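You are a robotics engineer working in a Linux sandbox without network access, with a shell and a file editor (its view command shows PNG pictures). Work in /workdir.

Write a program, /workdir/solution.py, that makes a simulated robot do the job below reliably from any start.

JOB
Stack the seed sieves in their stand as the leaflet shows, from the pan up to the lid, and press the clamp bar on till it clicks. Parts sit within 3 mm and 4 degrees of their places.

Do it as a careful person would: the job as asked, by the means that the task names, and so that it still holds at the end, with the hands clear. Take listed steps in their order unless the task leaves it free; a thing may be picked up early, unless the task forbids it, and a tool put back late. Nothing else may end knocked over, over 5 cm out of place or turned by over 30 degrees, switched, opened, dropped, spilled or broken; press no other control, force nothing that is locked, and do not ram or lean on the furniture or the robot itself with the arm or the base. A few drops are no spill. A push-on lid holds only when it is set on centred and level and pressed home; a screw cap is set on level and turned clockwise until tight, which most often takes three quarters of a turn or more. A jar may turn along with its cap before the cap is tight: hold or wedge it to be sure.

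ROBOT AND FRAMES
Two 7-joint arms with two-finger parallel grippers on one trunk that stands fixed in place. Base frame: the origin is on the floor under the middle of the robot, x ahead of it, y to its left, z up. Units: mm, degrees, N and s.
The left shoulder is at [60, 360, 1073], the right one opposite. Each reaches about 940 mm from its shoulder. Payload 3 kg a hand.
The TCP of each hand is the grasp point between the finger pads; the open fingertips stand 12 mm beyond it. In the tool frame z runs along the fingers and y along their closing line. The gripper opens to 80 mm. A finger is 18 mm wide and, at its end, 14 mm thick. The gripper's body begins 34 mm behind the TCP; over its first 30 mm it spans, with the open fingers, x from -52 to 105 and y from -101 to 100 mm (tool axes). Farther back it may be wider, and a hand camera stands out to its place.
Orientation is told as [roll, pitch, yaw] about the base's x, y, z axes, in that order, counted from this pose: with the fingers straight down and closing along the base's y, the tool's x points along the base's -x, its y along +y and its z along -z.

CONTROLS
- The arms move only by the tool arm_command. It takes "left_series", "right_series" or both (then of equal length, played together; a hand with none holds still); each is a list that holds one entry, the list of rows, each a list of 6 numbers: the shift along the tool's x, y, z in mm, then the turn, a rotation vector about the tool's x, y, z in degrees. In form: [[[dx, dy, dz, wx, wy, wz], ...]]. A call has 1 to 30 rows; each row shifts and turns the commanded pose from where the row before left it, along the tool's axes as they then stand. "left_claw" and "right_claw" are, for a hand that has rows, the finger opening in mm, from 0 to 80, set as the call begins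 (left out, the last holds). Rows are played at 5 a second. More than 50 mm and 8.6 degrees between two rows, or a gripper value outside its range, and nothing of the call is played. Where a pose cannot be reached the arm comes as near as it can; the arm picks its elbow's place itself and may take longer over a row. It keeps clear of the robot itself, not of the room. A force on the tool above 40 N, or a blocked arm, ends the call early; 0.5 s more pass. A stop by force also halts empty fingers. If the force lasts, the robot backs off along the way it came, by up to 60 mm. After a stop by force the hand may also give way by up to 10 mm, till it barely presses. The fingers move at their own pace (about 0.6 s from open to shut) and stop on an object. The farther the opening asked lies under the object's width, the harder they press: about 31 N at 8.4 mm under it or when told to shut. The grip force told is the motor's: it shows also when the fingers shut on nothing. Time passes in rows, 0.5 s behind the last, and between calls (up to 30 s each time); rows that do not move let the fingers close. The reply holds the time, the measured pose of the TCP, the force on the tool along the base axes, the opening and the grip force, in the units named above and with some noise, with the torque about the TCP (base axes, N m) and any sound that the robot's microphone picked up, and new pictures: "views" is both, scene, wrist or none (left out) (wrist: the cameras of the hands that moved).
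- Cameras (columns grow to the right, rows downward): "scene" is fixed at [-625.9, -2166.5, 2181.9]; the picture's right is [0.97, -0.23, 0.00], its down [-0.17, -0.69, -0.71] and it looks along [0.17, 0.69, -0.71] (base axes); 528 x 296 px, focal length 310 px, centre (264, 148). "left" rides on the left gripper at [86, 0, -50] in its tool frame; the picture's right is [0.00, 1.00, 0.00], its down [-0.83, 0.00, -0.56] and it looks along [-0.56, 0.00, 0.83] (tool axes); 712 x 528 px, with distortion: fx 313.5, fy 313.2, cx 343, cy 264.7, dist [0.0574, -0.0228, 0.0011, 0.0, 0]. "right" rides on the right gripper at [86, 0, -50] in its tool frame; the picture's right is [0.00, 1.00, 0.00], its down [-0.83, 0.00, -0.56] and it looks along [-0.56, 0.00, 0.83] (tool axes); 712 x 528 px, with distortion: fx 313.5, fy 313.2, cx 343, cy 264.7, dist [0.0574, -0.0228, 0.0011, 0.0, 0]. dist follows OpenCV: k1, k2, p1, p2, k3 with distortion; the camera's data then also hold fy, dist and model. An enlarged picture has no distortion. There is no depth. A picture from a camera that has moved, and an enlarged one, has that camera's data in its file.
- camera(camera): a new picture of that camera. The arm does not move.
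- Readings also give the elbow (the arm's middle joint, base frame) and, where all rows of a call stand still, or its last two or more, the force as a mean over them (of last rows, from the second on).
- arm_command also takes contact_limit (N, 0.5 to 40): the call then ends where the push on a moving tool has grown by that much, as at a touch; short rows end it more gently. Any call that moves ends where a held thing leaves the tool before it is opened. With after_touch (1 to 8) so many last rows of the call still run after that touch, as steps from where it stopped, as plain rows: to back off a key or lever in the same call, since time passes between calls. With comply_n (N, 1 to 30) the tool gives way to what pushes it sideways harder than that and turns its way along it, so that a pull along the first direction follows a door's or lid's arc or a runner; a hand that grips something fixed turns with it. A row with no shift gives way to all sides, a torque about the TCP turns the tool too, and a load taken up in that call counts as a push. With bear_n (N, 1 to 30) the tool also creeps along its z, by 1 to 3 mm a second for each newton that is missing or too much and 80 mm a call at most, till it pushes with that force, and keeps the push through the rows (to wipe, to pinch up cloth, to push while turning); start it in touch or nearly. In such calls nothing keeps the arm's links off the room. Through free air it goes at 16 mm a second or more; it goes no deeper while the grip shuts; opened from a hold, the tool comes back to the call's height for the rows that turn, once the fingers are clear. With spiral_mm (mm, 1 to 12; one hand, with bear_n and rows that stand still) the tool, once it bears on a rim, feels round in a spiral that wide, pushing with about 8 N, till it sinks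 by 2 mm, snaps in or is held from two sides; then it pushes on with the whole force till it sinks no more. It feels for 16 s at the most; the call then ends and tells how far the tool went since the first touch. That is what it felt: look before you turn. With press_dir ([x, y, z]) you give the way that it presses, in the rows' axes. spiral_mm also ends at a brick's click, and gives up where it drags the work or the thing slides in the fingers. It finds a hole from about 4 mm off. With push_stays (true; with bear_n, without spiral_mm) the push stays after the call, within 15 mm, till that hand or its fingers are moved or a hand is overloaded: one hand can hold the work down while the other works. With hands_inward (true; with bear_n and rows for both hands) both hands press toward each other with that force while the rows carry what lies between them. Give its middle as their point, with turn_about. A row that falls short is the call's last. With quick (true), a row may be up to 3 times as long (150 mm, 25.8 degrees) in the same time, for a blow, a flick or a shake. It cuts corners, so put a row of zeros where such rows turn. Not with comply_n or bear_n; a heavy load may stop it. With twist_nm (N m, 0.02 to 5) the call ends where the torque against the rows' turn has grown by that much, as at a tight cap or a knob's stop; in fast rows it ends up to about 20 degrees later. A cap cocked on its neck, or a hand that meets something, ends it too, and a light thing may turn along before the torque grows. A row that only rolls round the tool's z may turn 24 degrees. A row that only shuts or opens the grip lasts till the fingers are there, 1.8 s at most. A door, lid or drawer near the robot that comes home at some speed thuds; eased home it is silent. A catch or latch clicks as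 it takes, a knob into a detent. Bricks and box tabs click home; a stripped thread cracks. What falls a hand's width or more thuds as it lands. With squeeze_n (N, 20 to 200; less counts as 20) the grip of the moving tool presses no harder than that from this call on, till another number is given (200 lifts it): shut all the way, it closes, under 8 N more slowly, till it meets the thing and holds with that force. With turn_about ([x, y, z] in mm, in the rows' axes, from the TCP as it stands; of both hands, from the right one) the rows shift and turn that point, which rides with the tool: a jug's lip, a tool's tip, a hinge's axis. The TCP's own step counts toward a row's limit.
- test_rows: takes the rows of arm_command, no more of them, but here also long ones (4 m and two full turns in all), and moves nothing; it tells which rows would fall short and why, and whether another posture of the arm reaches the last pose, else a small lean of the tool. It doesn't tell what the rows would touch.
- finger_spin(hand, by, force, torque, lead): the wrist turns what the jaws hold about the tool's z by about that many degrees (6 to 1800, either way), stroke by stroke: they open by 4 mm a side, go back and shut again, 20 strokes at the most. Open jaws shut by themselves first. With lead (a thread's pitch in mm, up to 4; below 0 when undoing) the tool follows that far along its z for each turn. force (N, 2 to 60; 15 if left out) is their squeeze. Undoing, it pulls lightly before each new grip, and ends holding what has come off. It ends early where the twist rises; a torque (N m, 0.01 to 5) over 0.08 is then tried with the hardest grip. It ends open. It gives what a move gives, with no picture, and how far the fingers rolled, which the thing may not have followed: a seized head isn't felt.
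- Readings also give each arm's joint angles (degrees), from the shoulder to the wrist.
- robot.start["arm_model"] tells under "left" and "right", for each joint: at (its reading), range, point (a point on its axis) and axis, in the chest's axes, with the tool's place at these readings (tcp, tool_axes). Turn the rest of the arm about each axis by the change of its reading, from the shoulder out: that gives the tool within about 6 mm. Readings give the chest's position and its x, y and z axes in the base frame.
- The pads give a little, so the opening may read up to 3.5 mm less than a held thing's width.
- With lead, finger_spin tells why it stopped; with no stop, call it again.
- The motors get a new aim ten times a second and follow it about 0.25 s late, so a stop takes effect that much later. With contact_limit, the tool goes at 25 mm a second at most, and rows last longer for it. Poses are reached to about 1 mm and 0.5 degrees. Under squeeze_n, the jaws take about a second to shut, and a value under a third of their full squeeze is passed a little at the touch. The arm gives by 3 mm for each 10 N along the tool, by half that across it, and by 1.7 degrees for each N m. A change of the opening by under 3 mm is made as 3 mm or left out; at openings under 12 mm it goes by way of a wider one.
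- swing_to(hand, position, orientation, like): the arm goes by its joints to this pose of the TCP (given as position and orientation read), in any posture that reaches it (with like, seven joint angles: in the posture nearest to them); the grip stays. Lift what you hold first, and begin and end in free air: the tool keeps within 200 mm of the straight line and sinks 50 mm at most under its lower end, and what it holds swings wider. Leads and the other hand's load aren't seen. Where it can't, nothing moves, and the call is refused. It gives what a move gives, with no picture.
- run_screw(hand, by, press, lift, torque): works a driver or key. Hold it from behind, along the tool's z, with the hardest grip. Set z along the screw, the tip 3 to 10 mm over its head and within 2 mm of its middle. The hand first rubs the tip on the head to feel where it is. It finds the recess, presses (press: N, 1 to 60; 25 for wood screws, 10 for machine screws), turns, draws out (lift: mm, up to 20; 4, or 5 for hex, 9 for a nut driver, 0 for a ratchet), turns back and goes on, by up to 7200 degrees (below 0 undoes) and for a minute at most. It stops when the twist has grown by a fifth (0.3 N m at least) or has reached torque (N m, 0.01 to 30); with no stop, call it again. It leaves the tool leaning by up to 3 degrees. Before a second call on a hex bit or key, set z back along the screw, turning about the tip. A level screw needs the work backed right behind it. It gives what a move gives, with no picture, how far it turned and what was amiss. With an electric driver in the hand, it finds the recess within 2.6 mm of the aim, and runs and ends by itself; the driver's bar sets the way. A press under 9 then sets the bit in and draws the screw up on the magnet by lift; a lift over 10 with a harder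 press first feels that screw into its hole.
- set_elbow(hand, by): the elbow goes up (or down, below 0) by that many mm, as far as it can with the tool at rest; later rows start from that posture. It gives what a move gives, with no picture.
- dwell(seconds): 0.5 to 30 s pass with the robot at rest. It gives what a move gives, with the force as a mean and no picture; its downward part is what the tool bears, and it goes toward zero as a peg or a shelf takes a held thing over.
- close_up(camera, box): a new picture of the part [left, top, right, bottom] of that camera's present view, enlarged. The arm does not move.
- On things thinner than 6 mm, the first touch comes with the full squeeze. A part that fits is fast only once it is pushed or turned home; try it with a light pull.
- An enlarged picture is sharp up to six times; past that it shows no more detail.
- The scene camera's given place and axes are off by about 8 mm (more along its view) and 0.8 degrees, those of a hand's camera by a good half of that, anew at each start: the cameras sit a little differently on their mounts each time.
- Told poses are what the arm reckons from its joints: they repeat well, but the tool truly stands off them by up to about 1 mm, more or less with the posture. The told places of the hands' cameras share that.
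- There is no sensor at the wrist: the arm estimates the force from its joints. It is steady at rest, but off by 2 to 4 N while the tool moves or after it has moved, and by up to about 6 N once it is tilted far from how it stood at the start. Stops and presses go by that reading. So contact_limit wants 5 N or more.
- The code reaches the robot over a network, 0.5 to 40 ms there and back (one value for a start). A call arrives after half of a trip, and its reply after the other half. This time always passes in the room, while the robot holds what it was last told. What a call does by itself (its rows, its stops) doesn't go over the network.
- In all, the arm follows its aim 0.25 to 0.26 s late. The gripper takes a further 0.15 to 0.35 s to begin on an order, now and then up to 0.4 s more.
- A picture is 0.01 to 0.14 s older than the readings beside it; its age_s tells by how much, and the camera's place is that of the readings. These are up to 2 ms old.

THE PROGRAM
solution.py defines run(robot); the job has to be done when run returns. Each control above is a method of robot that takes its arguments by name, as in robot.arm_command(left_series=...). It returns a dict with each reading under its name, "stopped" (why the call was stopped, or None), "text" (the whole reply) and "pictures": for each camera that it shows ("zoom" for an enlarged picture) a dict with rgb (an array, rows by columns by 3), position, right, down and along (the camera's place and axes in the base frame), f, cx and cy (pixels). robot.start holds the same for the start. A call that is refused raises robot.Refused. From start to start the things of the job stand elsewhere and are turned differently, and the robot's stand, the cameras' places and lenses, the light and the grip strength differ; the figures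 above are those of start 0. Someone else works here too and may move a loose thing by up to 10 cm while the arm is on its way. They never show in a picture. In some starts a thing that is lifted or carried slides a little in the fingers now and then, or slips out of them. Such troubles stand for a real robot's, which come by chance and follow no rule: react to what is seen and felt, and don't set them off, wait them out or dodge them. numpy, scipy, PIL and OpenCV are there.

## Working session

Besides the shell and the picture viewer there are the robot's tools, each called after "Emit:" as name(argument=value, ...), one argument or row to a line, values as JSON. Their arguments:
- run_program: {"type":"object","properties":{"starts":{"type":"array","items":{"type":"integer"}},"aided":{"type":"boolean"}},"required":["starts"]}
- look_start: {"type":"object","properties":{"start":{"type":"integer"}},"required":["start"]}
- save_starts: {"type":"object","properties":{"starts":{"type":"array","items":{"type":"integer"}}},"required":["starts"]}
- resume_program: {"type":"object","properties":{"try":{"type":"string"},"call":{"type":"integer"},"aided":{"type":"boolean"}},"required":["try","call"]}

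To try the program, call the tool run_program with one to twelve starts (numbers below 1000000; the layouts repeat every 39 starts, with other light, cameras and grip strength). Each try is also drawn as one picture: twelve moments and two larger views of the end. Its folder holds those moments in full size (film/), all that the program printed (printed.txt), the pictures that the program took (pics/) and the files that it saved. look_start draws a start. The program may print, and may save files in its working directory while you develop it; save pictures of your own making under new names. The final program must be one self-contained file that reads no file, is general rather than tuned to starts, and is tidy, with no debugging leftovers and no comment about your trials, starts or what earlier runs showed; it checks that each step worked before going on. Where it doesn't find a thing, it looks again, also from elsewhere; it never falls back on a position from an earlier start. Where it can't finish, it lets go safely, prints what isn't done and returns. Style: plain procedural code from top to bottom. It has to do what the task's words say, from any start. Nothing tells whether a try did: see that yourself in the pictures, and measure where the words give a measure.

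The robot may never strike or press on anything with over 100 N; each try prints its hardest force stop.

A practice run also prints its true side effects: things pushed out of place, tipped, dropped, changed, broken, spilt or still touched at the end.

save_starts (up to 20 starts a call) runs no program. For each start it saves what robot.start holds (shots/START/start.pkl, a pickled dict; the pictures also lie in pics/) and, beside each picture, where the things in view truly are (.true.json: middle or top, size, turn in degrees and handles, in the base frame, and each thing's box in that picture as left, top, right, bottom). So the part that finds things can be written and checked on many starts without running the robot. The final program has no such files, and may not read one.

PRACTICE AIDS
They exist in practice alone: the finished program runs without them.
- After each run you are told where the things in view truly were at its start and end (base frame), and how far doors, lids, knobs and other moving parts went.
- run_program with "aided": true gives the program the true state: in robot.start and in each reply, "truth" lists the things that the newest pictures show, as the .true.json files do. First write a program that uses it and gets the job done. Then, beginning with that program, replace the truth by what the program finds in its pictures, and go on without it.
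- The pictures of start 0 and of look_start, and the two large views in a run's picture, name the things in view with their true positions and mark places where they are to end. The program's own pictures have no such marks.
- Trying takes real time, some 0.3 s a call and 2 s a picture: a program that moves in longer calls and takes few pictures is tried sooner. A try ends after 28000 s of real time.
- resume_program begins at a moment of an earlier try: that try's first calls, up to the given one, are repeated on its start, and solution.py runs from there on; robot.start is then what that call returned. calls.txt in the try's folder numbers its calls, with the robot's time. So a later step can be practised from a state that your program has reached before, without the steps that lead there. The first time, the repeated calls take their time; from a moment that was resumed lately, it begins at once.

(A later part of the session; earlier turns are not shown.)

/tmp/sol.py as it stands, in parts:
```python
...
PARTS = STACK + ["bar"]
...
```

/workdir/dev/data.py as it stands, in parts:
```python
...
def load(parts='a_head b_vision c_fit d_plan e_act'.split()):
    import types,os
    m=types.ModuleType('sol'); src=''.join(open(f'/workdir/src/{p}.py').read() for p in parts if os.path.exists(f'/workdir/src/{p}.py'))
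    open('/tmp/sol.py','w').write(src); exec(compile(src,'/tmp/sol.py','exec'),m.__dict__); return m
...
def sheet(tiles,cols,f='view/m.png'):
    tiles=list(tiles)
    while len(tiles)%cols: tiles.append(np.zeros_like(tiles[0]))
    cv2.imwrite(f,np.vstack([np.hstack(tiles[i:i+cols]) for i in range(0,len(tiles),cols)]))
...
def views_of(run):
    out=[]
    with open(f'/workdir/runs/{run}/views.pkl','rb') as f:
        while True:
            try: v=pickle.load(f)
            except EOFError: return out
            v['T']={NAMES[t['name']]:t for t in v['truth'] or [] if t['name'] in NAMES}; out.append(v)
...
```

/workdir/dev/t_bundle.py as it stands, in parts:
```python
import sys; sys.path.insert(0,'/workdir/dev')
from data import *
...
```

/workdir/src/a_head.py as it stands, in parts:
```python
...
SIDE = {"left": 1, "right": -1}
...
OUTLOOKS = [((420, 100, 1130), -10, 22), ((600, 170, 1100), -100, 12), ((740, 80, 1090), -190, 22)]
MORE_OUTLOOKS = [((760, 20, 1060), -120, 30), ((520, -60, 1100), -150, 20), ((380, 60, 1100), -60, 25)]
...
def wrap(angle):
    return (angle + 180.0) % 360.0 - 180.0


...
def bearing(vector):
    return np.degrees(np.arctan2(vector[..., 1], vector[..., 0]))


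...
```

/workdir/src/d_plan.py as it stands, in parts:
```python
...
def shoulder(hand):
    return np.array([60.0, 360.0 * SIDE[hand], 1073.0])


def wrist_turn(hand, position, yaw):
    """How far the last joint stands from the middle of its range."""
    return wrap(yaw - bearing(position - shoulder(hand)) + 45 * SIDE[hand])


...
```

View /workdir/start0/pics/000_scene.png

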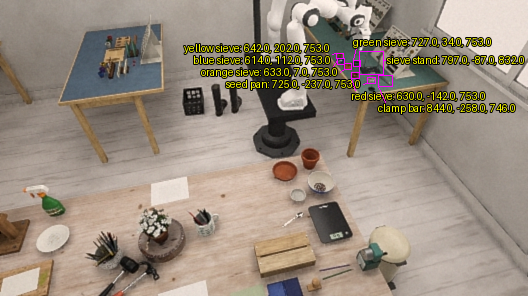

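View /workdir/view/layouts0.png

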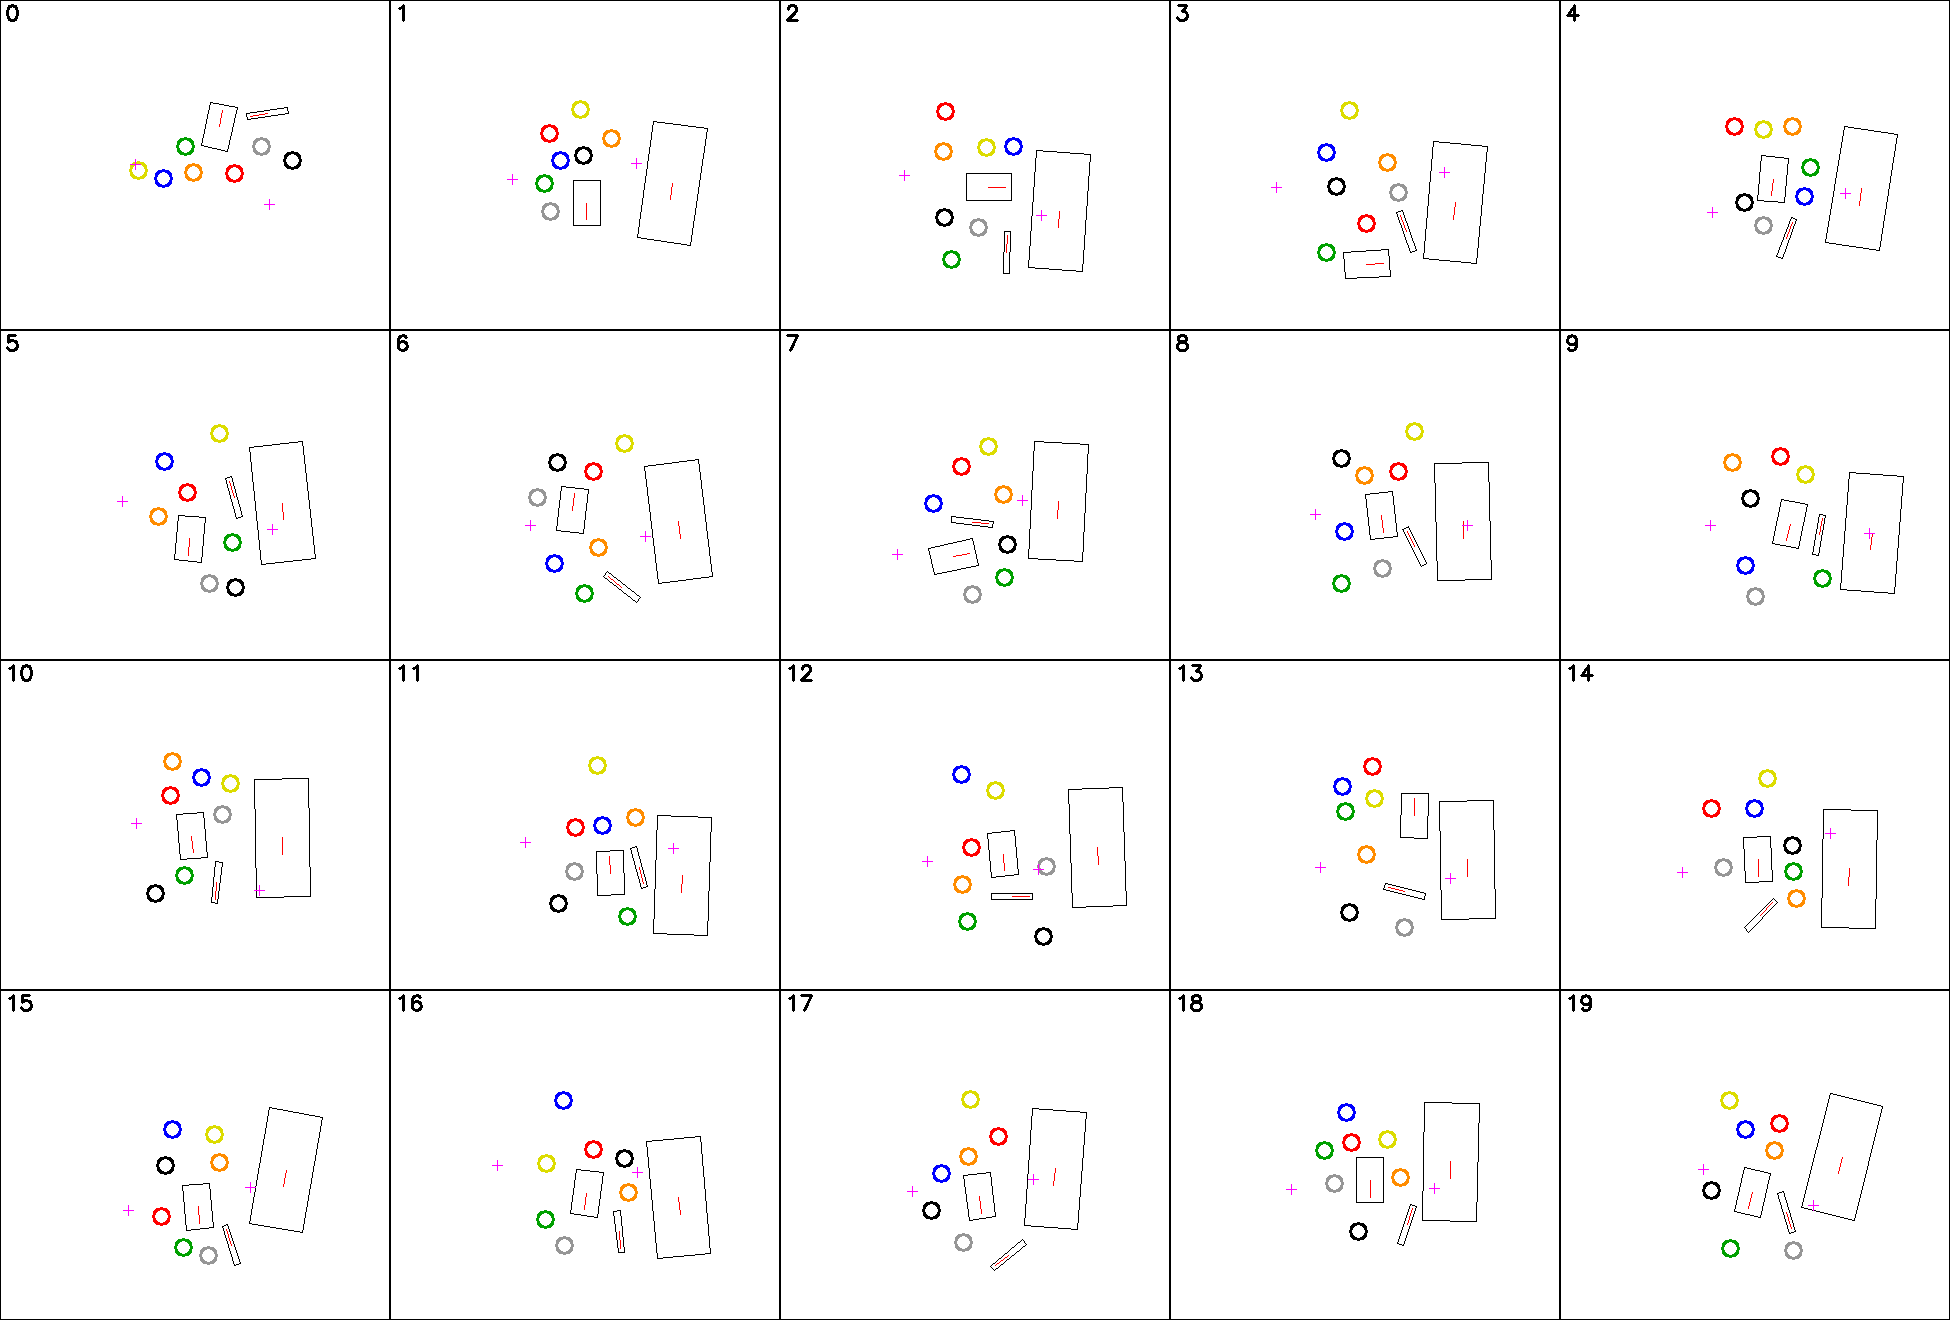

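View /workdir/view/layouts1.png

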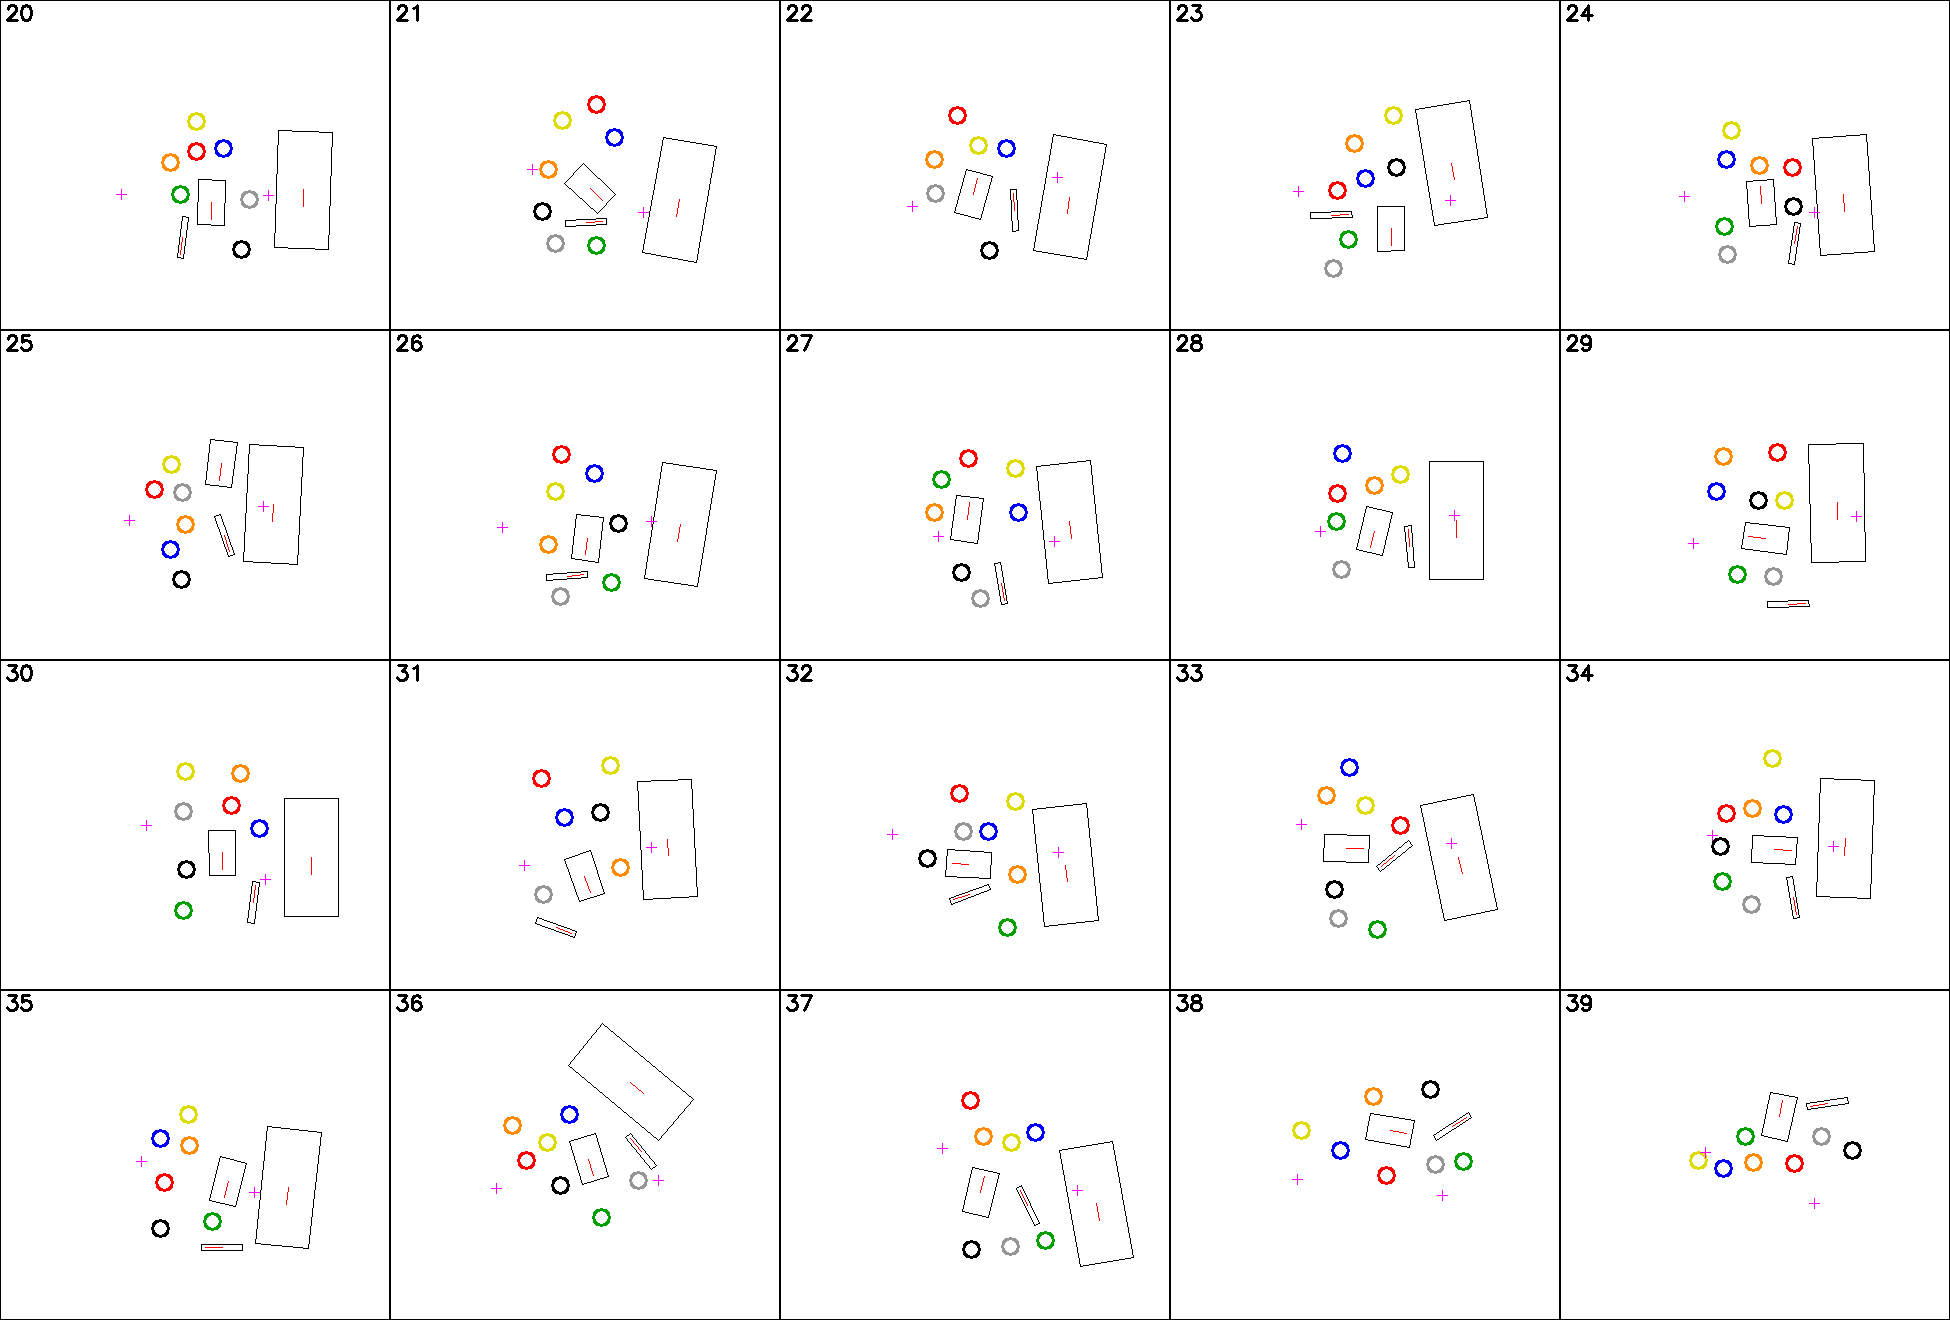

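```bash
cd /workdir && grep -h "^[0-9]* L" dev/layouts.txt | head -40; python3 -c "
import pickle
d=pickle.load(open('shots/0/start.pkl','rb'))
print(d.keys()); 
for h in ('left','right'): print(h,d['arm_model'][h])
"
```

```text
0 L [663.2, 213.4, 1015.9] R [521.1, -266.7, 1097.4] chest [0.1, 0.0, 1073.1]
1 L [609.3, 257.6, 1021.3] R [666.4, -184.8, 1099.2] chest [-0.0, -0.0, 1073.0]
2 L [621.5, 250.9, 993.2] R [481.3, -237.4, 1101.8] chest [-0.1, 0.0, 1073.0]
3 L [579.6, 315.4, 1029.1] R [633.7, -284.8, 997.3] chest [0.1, -0.1, 1072.9]
4 L [490.4, 150.6, 1025.9] R [558.2, -324.0, 1033.4] chest [-0.2, 0.1, 1073.0]
5 L [638.5, 258.8, 1038.1] R [538.8, -278.4, 1094.6] chest [0.1, -0.1, 1073.1]
6 L [553.4, 193.6, 1078.6] R [511.3, -215.8, 1079.5] chest [-0.1, -0.1, 1073.2]
7 L [448.4, 276.7, 1090.6] R [641.3, -169.6, 1067.3] chest [-0.1, 0.0, 1073.0]
8 L [591.2, 178.4, 1037.6] R [550.6, -366.8, 1031.5] chest [-0.0, -0.1, 1073.0]
9 L [551.6, 157.8, 1063.5] R [523.5, -408.4, 1085.7] chest [-0.2, -0.1, 1073.0]
10 L [666.6, 207.8, 1075.3] R [425.9, -231.1, 1007.9] chest [0.2, -0.1, 1073.1]
11 L [597.0, 211.6, 1053.1] R [576.5, -314.4, 1094.3] chest [0.1, 0.0, 1072.9]
12 L [531.5, 170.3, 1077.9] R [501.3, -225.4, 1023.1] chest [0.0, 0.2, 1072.8]
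13 L [509.0, 160.4, 1051.5] R [469.6, -304.6, 1102.0] chest [0.0, 0.0, 1073.2]
14 L [490.3, 260.5, 1026.2] R [631.9, -269.4, 1043.5] chest [-0.0, -0.1, 1072.9]
15 L [460.9, 237.2, 995.7] R [545.0, -197.1, 1074.5] chest [-0.0, 0.0, 1073.0]
16 L [624.0, 314.0, 1029.9] R [599.8, -188.1, 993.3] chest [0.1, -0.1, 1073.0]
17 L [531.4, 223.0, 1033.6] R [571.8, -208.2, 992.7] chest [-0.0, -0.1, 1073.0]
18 L [538.9, 263.7, 1060.5] R [540.3, -248.6, 1047.9] chest [0.3, 0.1, 1073.0]
19 L [608.6, 183.4, 1065.0] R [479.0, -207.4, 1080.2] chest [-0.0, 0.1, 1073.0]
20 L [554.6, 264.2, 1069.9] R [552.8, -261.6, 1075.8] chest [-0.2, -0.1, 1073.1]
21 L [644.5, 186.0, 1047.6] R [490.7, -209.9, 1055.3] chest [0.1, 0.1, 1073.1]
22 L [512.5, 224.4, 1041.3] R [615.9, -294.7, 1082.9] chest [0.1, -0.2, 1073.0]
23 L [567.2, 237.3, 1087.8] R [532.7, -306.0, 1019.3] chest [0.0, -0.1, 1072.9]
24 L [549.1, 251.1, 1040.8] R [490.4, -213.7, 1078.4] chest [0.1, 0.1, 1073.0]
25 L [569.7, 234.9, 1085.1] R [620.3, -244.7, 1099.7] chest [-0.0, 0.1, 1072.9]
26 L [545.1, 295.3, 1056.0] R [565.8, -236.4, 1042.9] chest [0.1, -0.1, 1073.0]
27 L [513.8, 129.4, 1059.0] R [495.8, -282.7, 1101.2] chest [0.0, 0.0, 1072.9]
28 L [531.8, 158.3, 1005.3] R [587.8, -319.2, 1020.6] chest [-0.0, 0.0, 1072.9]
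29 L [487.4, 219.7, 1063.4] R [583.2, -362.3, 1034.1] chest [-0.0, -0.0, 1073.1]
30 L [658.8, 172.3, 1050.9] R [466.0, -251.4, 1009.8] chest [-0.0, 0.0, 1073.1]
31 L [517.2, 215.2, 1036.1] R [579.8, -238.1, 1030.3] chest [-0.1, -0.1, 1073.0]
32 L [627.5, 293.8, 1061.0] R [561.7, -298.2, 1022.8] chest [-0.1, -0.0, 1073.0]
33 L [661.6, 226.2, 1088.7] R [596.0, -310.0, 1077.3] chest [-0.1, -0.1, 1072.8]
34 L [623.5, 151.4, 1001.1] R [583.4, -279.0, 1058.2] chest [-0.1, -0.1, 1073.0]
35 L [639.1, 190.3, 1062.0] R [527.7, -211.6, 1032.0] chest [0.1, -0.1, 1073.0]
36 L [542.0, 317.5, 1069.2] R [571.4, -261.2, 1044.0] chest [-0.1, 0.1, 1073.0]
37 L [684.5, 114.3, 1000.5] R [534.0, -366.3, 1004.2] chest [-0.1, -0.2, 1073.0]
38 L [574.1, 241.9, 992.9] R [517.2, -276.6, 1052.4] chest [-0.0, -0.2, 1072.9]
39 L [670.8, 175.4, 1025.3] R [488.8, -211.4, 1080.5] chest [0.0, -0.0, 1073.1]
dict_keys(['stopped', 'text', 'clock', 'left_position', 'left_orientation', 'left_ft_force', 'left_ft_torque', 'left_gripper_width', 'left_grasp_force', 'left_joint angles', 'left_elbow', 'right_position', 'right_orientation', 'right_ft_force', 'right_ft_torque', 'right_gripper_width', 'right_grasp_force', 'right_joint angles', 'right_elbow', 'chest position', 'chest axes', 'pictures', 'arm_model'])
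left {'at': [8.54, 15.4, 5.52, 106.57, -1.73, 58.1, 14.8], 'range': [[-164.0, 164.0], [-99.0, 99.0], [-164.0, 164.0], [6.0, 174.0], [-164.0, 164.0], [-33.0, 179.0], [-209.0, 119.0]], 'point': [[60.0, 360.0, 0.0], [60.0, 360.0, 0.0], [143.0, 347.5, 304.7], [220.1, 327.9, 282.8], [578.1, 236.1, 150.0], [578.1, 236.1, 150.0], [663.2, 213.6, 43.0]], 'axis': [[0.0, 0.0, -1.0], [0.1485, 0.9889, 0.0], [-0.2626, 0.0394, -0.9641], [0.2396, 0.9705, -0.0256], [-0.8209, 0.2166, 0.5284], [0.2552, 0.9669, 0.0001], [-0.0001, -0.0001, 1.0]], 'slides': [False, False, False, False, False, False, False], 'tcp': [663.2, 213.6, -57.0], 'tool_axes': [[-1.0, -0.0003, -0.0001], [-0.0003, 1.0, 0.0001], [0.0001, 0.0001, -1.0]]}
right {'at': [5.51, -14.43, 5.56, 130.52, 1.55, 63.88, 10.29], 'range': [[-164.0, 164.0], [-99.0, 99.0], [-164.0, 164.0], [6.0, 174.0], [-164.0, 164.0], [-33.0, 179.0], [-209.0, 119.0]], 'point': [[60.0, -360.0, 0.0], [60.0, -360.0, 0.0], [-18.4, -367.6, 306.0], [60.0, -352.0, 326.5], [434.6, -282.2, 231.3], [434.6, -282.2, 231.3], [521.2, -266.6, 124.3]], 'axis': [[0.0, 0.0, 1.0], [-0.096, 0.9954, 0.0], [-0.2481, -0.0239, 0.9684], [-0.189, 0.9817, -0.0242], [0.8834, 0.1593, -0.4407], [-0.1774, 0.9841, 0.0001], [-0.0005, 0.0, -1.0]], 'slides': [False, False, False, False, False, False, False], 'tcp': [521.1, -266.6, 24.3], 'tool_axes': [[-1.0, 0.0013, 0.0005], [0.0013, 1.0, 0.0], [-0.0005, 0.0, -1.0]]}
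```

```bash
cd /workdir && cat src/a_head.py src/b_vision.py src/c_fit.py src/d_plan.py > solution.py && cat >> solution.py <<'EOF'

def run(robot):
    f=open('log.txt','w')
    def sw(hand,p,yaw,pitch):
        p=np.array(p,float); side=SIDE[hand]
        like=[-side*float(bearing(p-shoulder(hand))),10,0,110,0,60,side*float(wrist_turn(hand,p,yaw))-45]
        try:
            r=robot.swing_to(hand=hand,position=p.tolist(),orientation=[0,float(pitch),float(wrap(yaw))],like=like)
        except robot.Refused as e:
            print(hand,p,yaw,pitch,'REFUSED',e,file=f); return
        print(r['clock'],hand,p,yaw,pitch,'->',r[hand+'_position'],r[hand+'_orientation'],r[hand+'_joint angles'],'like',np.round(like),'elbow',r[hand+'_elbow'],r['stopped'],file=f)
        return r
    r=sw('left',(540,370,1300),-90,0); print(r and r['text'],file=f)
    sw('right',(540,-370,1300),90,0)
    for hand in ('left','right'):
        s=SIDE[hand]
        for (x,y,z),yaw,pitch in OUTLOOKS+MORE_OUTLOOKS:
            sw(hand,(x,y*s,z),yaw*s,pitch)
        for (x,y,z),yaw,pitch in [((320,50,1040),30,0),((750,0,1040),-170,0),((800,100,1040),0,0),((870,0,1040),-20,-20),((870,0,1040),-20,20),((350,-100,1040),90,0),((650,-200,1040),-100,0),((400,200,1040),100,0),((400,200,1040),-190,0),((600,60,1040),-190,0),((610,60,1040),-185,0)]:
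            sw(hand,(x,y*s,z),yaw*s,pitch)
        sw(hand,(540,370*s,1300),-90*s,0)
EOF
```

```text
(no output)
```

Emit:
run_program(
  starts=[88],
)

```text
start 88: the program ran to its end; ended at 117 s after 38 calls; force stops 0; side effects: none; picture: runs/012_start88/film.png
truly, at the start (base frame, mm): sieve stand middle [621.0, 10.0, 832.0], turned -175.0 degrees; seed pan middle [699.0, -100.0, 753.0], turned 7.0 degrees; blue sieve middle [830.0, -24.0, 753.0], turned -57.0 degrees; green sieve middle [480.0, 39.0, 753.0], turned -66.0 degrees; yellow sieve middle [810.0, -126.0, 753.0], turned -3.0 degrees; orange sieve middle [886.0, 82.0, 753.0], turned -109.0 degrees; red sieve middle [766.0, 89.0, 753.0], turned -140.0 degrees; sieve lid middle [415.0, 141.0, 753.0], turned -25.0 degrees; clamp bar middle [455.0, -78.0, 746.0], turned 174.0 degrees; leaflet middle [615.0, -313.0, 873.0], turned -179.0 degrees
truly, at the end (base frame, mm): sieve stand middle [621.0, 10.0, 832.0], turned -175.0 degrees; seed pan middle [699.0, -100.0, 753.0], turned 7.0 degrees; blue sieve middle [830.0, -24.0, 753.0], turned -57.0 degrees; green sieve middle [480.0, 39.0, 753.0], turned -66.0 degrees; yellow sieve middle [810.0, -126.0, 753.0], turned -3.0 degrees; orange sieve middle [886.0, 82.0, 753.0], turned -109.0 degrees; red sieve middle [766.0, 89.0, 753.0], turned -140.0 degrees; sieve lid middle [415.0, 141.0, 753.0], turned -25.0 degrees; clamp bar middle [455.0, -78.0, 746.0], turned 174.0 degrees
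```

```bash
cd /workdir && cat runs/012_start88/log.txt | cut -c1-330
```

```text
3.3 left [ 540.  370. 1300.] -90 0 -> [539.4, 370.4, 1300.1] [0.1, 0.1, -90.0] [1.2, -12.3, -2.1, 98.5, -0.5, 93.7, -90.9] like [ -1.  10.   0. 110.   0.  60. -91.] elbow [73.8, 362.8, 1399.1] None
clock: 3.3
left_position: [539.4, 370.4, 1300.1]
left_orientation: [0.1, 0.1, -90.0]
left_ft_force: [0.2, -0.3, 0.3]
left_ft_torque: [0.08, -0.16, 0.03]
left_gripper_width: 79.9
left_grasp_force: 0.0
left_joint angles: [1.2, -12.3, -2.1, 98.5, -0.5, 93.7, -90.9]
left_elbow: [73.8, 362.8, 1399.1]
right_position: [579.2, -221.2, 1006.0]
right_orientation: [0.0, 0.0, 0.0]
right_ft_force: [1.0, -0.1, 1.2]
right_ft_torque: [0.02, 0.13, -0.09]
right_gripper_width: 79.9
right_grasp_force: 0.0
right_joint angles: [9.9, 2.6, 5.1, 125.5, -0.3, 51.9, 15.2]
right_elbow: [154.2, -335.9, 1385.1]
chest position: [-0.1, 0.0, 1073.0]
chest axes: [[1.0, 0.0, 0.0001], [0.0, 1.0, 0.0], [-0.0001, 0.0, 1.0]]
6.5 right [ 540. -370. 1300.] 90 0 -> [539.9, -370.0, 1300.2] [-0.2, 0.1, 90.0] [0.4, -12.2, -1.3, 98.5, -0.3, 93.5, -91.0] like [ -1.  10.   0. 110.   0.  60. -91.] elbow [74.0, -362.0, 1398.8] None
9.8 left [ 420.  100. 1130.] -10 22 -> [420.4, 100.2, 1129.7] [-0.1, 22.0, -9.8] [44.3, -7.3, -11.7, 115.8, 7.0, 91.7, 22.1] like [ 36.  10.   0. 110.   0.  60.  26.] elbow [99.9, 344.0, 1396.9] None
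12.8 left [ 600.  170. 1100.] -100 12 -> [600.5, 169.7, 1100.0] [-0.2, 11.8, -99.9] [38.0, 4.9, -15.7, 108.1, -10.8, 70.2, -73.5] like [ 19.  10.   0. 110.   0.  60. -81.] elbow [156.9, 312.2, 1380.9] None
15.6 left [ 740.   80. 1090.] -190 22 -> [740.0, 79.8, 1089.5] [-0.2, 22.1, 169.9] [26.3, 22.0, -3.6, 92.8, -5.3, 43.9, -163.7] like [  22.   10.    0.  110.    0.   60. -168.] elbow [237.0, 279.1, 1335.0] None
18.1 left [ 760.   20. 1060.] -120 30 -> [759.7, 19.6, 1060.0] [0.1, 30.1, -120.0] [42.3, 52.4, -19.7, 45.9, -14.7, 83.5, -88.3] like [ 26.  10.   0. 110.   0.  60. -94.] elbow [298.8, 180.0, 1204.0] None
20.4 left [ 520.  -60. 1100.] -150 20 -> [520.0, -60.4, 1100.1] [-0.1, 20.0, -150.0] [59.5, 9.8, -12.9, 104.1, -19.5, 63.1, -94.8] like [  42.   10.    0.  110.    0.   60. -108.] elbow [143.0, 255.0, 1371.2] None
23.1 left [ 380.   60. 1100.] -60 25 -> [380.2, 59.6, 1099.9] [-0.1, 25.0, -59.9] [38.0, -4.7, 7.6, 117.2, -5.3, 91.8, -13.4] like [ 43.  10.   0. 110.   0.  60. -17.] elbow [97.0, 317.0, 1395.0] None
25.6 left [ 320.   50. 1040.] 30 0 -> [319.9, 50.0, 1040.3] [-0.1, -0.1, 30.0] [16.9, -26.9, 31.8, 146.8, 16.4, 57.5, 66.9] like [ 50.  10.   0. 110.   0.  60.  80.] elbow [-29.9, 341.9, 1387.0] None
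31.2 left [ 750.    0. 1040.] -170 0 -> [750.1, -0.1, 1039.3] [0.0, -0.2, -169.9] [26.2, 52.4, 2.9, 43.0, -2.2, 84.8, -141.7] like [  28.   10.    0.  110.    0.   60. -142.] elbow [328.0, 223.0, 1199.9] None
35.7 left [ 800.  100. 1040.] 0 0 -> [799.7, 99.9, 1039.4] [0.1, -0.1, 0.0] [19.9, 56.5, -1.4, 35.6, 1.0, 87.8, 19.1] like [ 19.  10.   0. 110.   0.  60.  19.] elbow [351.1, 257.0, 1179.0] None
left [ 870.    0. 1040.] -20 -20 REFUSED it found no way there; nothing moved
left [ 870.    0. 1040.] -20 20 REFUSED it found no way there; nothing moved
41.6 left [ 350. -100. 1040.] 90 0 -> [350.1, -100.5, 1039.7] [-0.1, 0.0, 89.9] [-25.6, 16.7, 87.3, 121.2, -19.5, 59.5, -198.2] like [  58.   10.    0.  110.    0.   60. -212.] elbow [181.0, 326.0, 1374.9] None
left [ 650. -200. 1040.] -100 0 REFUSED it found no way there; nothing moved
49.3 left [ 400.  200. 1040.] 100 0 -> [400.1, 199.7, 1039.9] [0.3, -0.1, 100.1] [-17.7, -37.0, 40.8, 150.5, 26.4, 62.2, 103.9] like [ 25.  10.   0. 110.   0.  60. 125.] elbow [-57.0, 266.2, 1363.1] None
56.1 left [ 400.  200. 1040.] -190 0 -> [400.3, 199.9, 1039.9] [0.1, -0.1, 169.9] [42.3, -29.5, -16.7, 151.7, -9.5, 57.3, -157.2] like [  25.   10.    0.  110.    0.   60. -165.] elbow [12.0, 436.0, 1387.0] None
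58.1 left [ 600.   60. 1040.] -190 0 -> [599.7, 59.7, 1040.1] [0.1, 0.0, 170.0] [27.3, 13.4, 1.9, 105.6, -0.4, 60.9, -160.6] like [  29.   10.    0.  110.    0.   60. -161.] elbow [195.0, 286.9, 1361.0] None
59.0 left [ 610.   60. 1040.] -185 0 -> [610.1, 60.2, 1040.5] [0.1, 0.1, 175.1] [27.4, 14.9, 1.3, 103.4, -0.3, 61.5, -156.1] like [  29.   10.    0.  110.    0.   60. -156.] elbow [201.9, 284.2, 1357.0] None
61.2 left [ 540.  370. 1300.] -90 0 -> [540.1, 370.4, 1300.1] [0.1, 0.0, -89.9] [1.6, -12.1, -2.4, 98.3, -0.5, 93.7, -90.7] like [ -1.  10.   0. 110.   0.  60. -91.] elbow [74.0, 363.1, 1399.2] None
64.6 right [ 420. -100. 1130.] 10 22 -> [420.0, -99.7, 1129.6] [-0.1, 22.2, 10.1] [48.1, -7.3, -15.2, 115.7, 6.6, 91.9, 22.3] like [ 36.  10.   0. 110.   0.  60.  26.] elbow [102.1, -346.0, 1397.1] None
67.5 right [ 600. -170. 1100.] 100 12 -> [600.2, -170.2, 1100.1] [0.1, 12.1, 99.8] [29.4, 4.7, -6.6, 108.2, -11.9, 70.4, -72.7] like [ 19.  10.   0. 110.   0.  60. -81.] elbow [158.0, -316.2, 1380.9] None
70.3 right [ 740.  -80. 1090.] 190 22 -> [739.9, -79.6, 1089.5] [0.1, 22.0, -170.1] [23.1, 21.9, 0.1, 92.7, -7.3, 44.1, -162.4] like [  22.   10.    0.  110.    0.   60. -168.] elbow [238.9, -283.1, 1334.9] None
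72.8 right [ 760.  -20. 1060.] 120 30 -> [759.7, -19.8, 1060.1] [-0.1, 30.1, 119.9] [41.9, 52.2, -18.7, 46.0, -15.5, 83.5, -88.1] like [ 26.  10.   0. 110.   0.  60. -94.] elbow [298.9, -181.2, 1204.9] None
75.2 right [ 520.   60. 1100.] 150 20 -> [519.8, 59.9, 1100.3] [0.1, 20.1, 150.2] [57.4, 9.6, -10.6, 104.3, -20.0, 63.1, -94.6] like [  42.   10.    0.  110.    0.   60. -108.] elbow [144.1, -257.1, 1370.9] None
77.8 right [ 380.  -60. 1100.] 60 25 -> [379.9, -60.0, 1100.0] [0.0, 25.1, 60.1] [36.9, -4.7, 8.9, 117.2, -5.4, 91.8, -13.5] like [ 43.  10.   0. 110.   0.  60. -17.] elbow [97.0, -316.9, 1395.0] None
80.4 right [ 320.  -50. 1040.] -30 0 -> [319.8, -49.7, 1039.7] [-0.2, 0.2, -30.2] [16.6, -26.7, 32.1, 146.7, 16.5, 57.7, 67.0] like [ 50.  10.   0. 110.   0.  60.  80.] elbow [-29.0, -341.0, 1387.1] None
86.0 right [ 750.    0. 1040.] 170 0 -> [749.8, 0.3, 1040.2] [0.0, -0.2, 169.9] [25.5, 52.7, 4.6, 42.5, -3.5, 85.1, -141.3] like [  28.   10.    0.  110.    0.   60. -142.] elbow [328.8, -224.0, 1198.8] None
90.5 right [ 800. -100. 1040.] 0 0 -> [799.9, -99.8, 1040.0] [0.2, -0.1, 0.2] [19.7, 56.4, -1.1, 35.9, 1.1, 87.6, 18.9] like [ 19.  10.   0. 110.   0.  60.  19.] elbow [351.0, -257.1, 1179.0] None
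right [ 870.    0. 1040.] 20 -20 REFUSED it found no way there; nothing moved
right [ 870.    0. 1040.] 20 20 REFUSED it found no way there; nothing moved
96.3 right [ 350.  100. 1040.] -90 0 -> [349.8, 99.8, 1040.3] [0.1, -0.1, -90.1] [-26.0, 16.8, 87.8, 121.2, -19.7, 59.7, -198.0] like [  58.   10.    0.  110.    0.   60. -212.] elbow [180.9, -326.9, 1375.2] None
right [ 650.  200. 1040.] 100 0 REFUSED it found no way there; nothing moved
104.1 right [ 400. -200. 1040.] -100 0 -> [399.9, -199.8, 1040.1] [-0.2, -0.1, -100.2] [-17.9, -37.2, 41.0, 150.5, 26.7, 62.2, 103.8] like [ 25.  10.   0. 110.   0.  60. 125.] elbow [-58.1, -265.1, 1362.2] None
110.9 right [ 400. -200. 1040.] 190 0 -> [399.6, -200.1, 1039.7] [-0.2, 0.2, -170.1] [41.9, -29.8, -16.3, 152.1, -9.4, 56.8, -157.2] like [  25.   10.    0.  110.    0.   60. -165.] elbow [10.0, -436.0, 1387.0] None
112.9 right [ 600.  -60. 1040.] 190 0 -> [600.5, -59.8, 1039.7] [0.2, -0.2, -170.0] [26.7, 13.7, 2.5, 105.2, -0.8, 61.4, -160.4] like [  29.   10.    0.  110.    0.   60. -161.] elbow [197.0, -286.8, 1360.0] None
114.5 right [ 610.  -60. 1040.] 185 0 -> [610.1, -60.2, 1040.2] [0.1, -0.1, -175.1] [26.8, 15.1, 2.0, 103.2, -0.6, 61.9, -155.9] like [  29.   10.    0.  110.    0.   60. -156.] elbow [203.0, -284.0, 1356.9] None
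117.5 right [ 540. -370. 1300.] 90 0 -> [540.0, -370.0, 1300.2] [0.0, -0.1, 90.1] [1.3, -12.1, -2.2, 98.3, -0.4, 93.8, -90.9] like [ -1.  10.   0. 110.   0.  60. -91.] elbow [74.1, -363.0, 1399.0] None
```

```bash
cd /workdir && cat > dev/t_show.py <<'EOF'
import sys; sys.path.insert(0,'/workdir/dev')
from data import *
S=load(); tiles=[]
# usage: t_show.py caller part  -> raw crops of the last such view in each run
import os
caller,part=sys.argv[1:3]
for run in sorted(os.listdir('runs')):
    if not os.path.exists(f'runs/{run}/views.pkl') or not run.startswith(tuple(sys.argv[3:]) or '011'): continue
    V=[v for v in views_of(run) if caller in v['by'] and len(v['seated'])<8 and S.PARTS[len(v['seated'])]==part]
    if not V: continue
    v=V[-1]; im=cv2.imdecode(v['reading']['pictures'][v['hand']]['rgb'],1)[...,::-1]
    im=cv2.resize(np.ascontiguousarray(im[110:528,110:580]),None,fx=1,fy=1); cv2.putText(im,f"{run} {v['n']}",(3,15),0,.5,(0,255,255),1); tiles.append(im)
sheet(tiles[:12],4)
EOF
python3 dev/t_show.py line_up blue; cp view/m.png view/m1.png; python3 dev/t_show.py line_up lid; cp view/m.png view/m2.png
```

```text
(no output)
```

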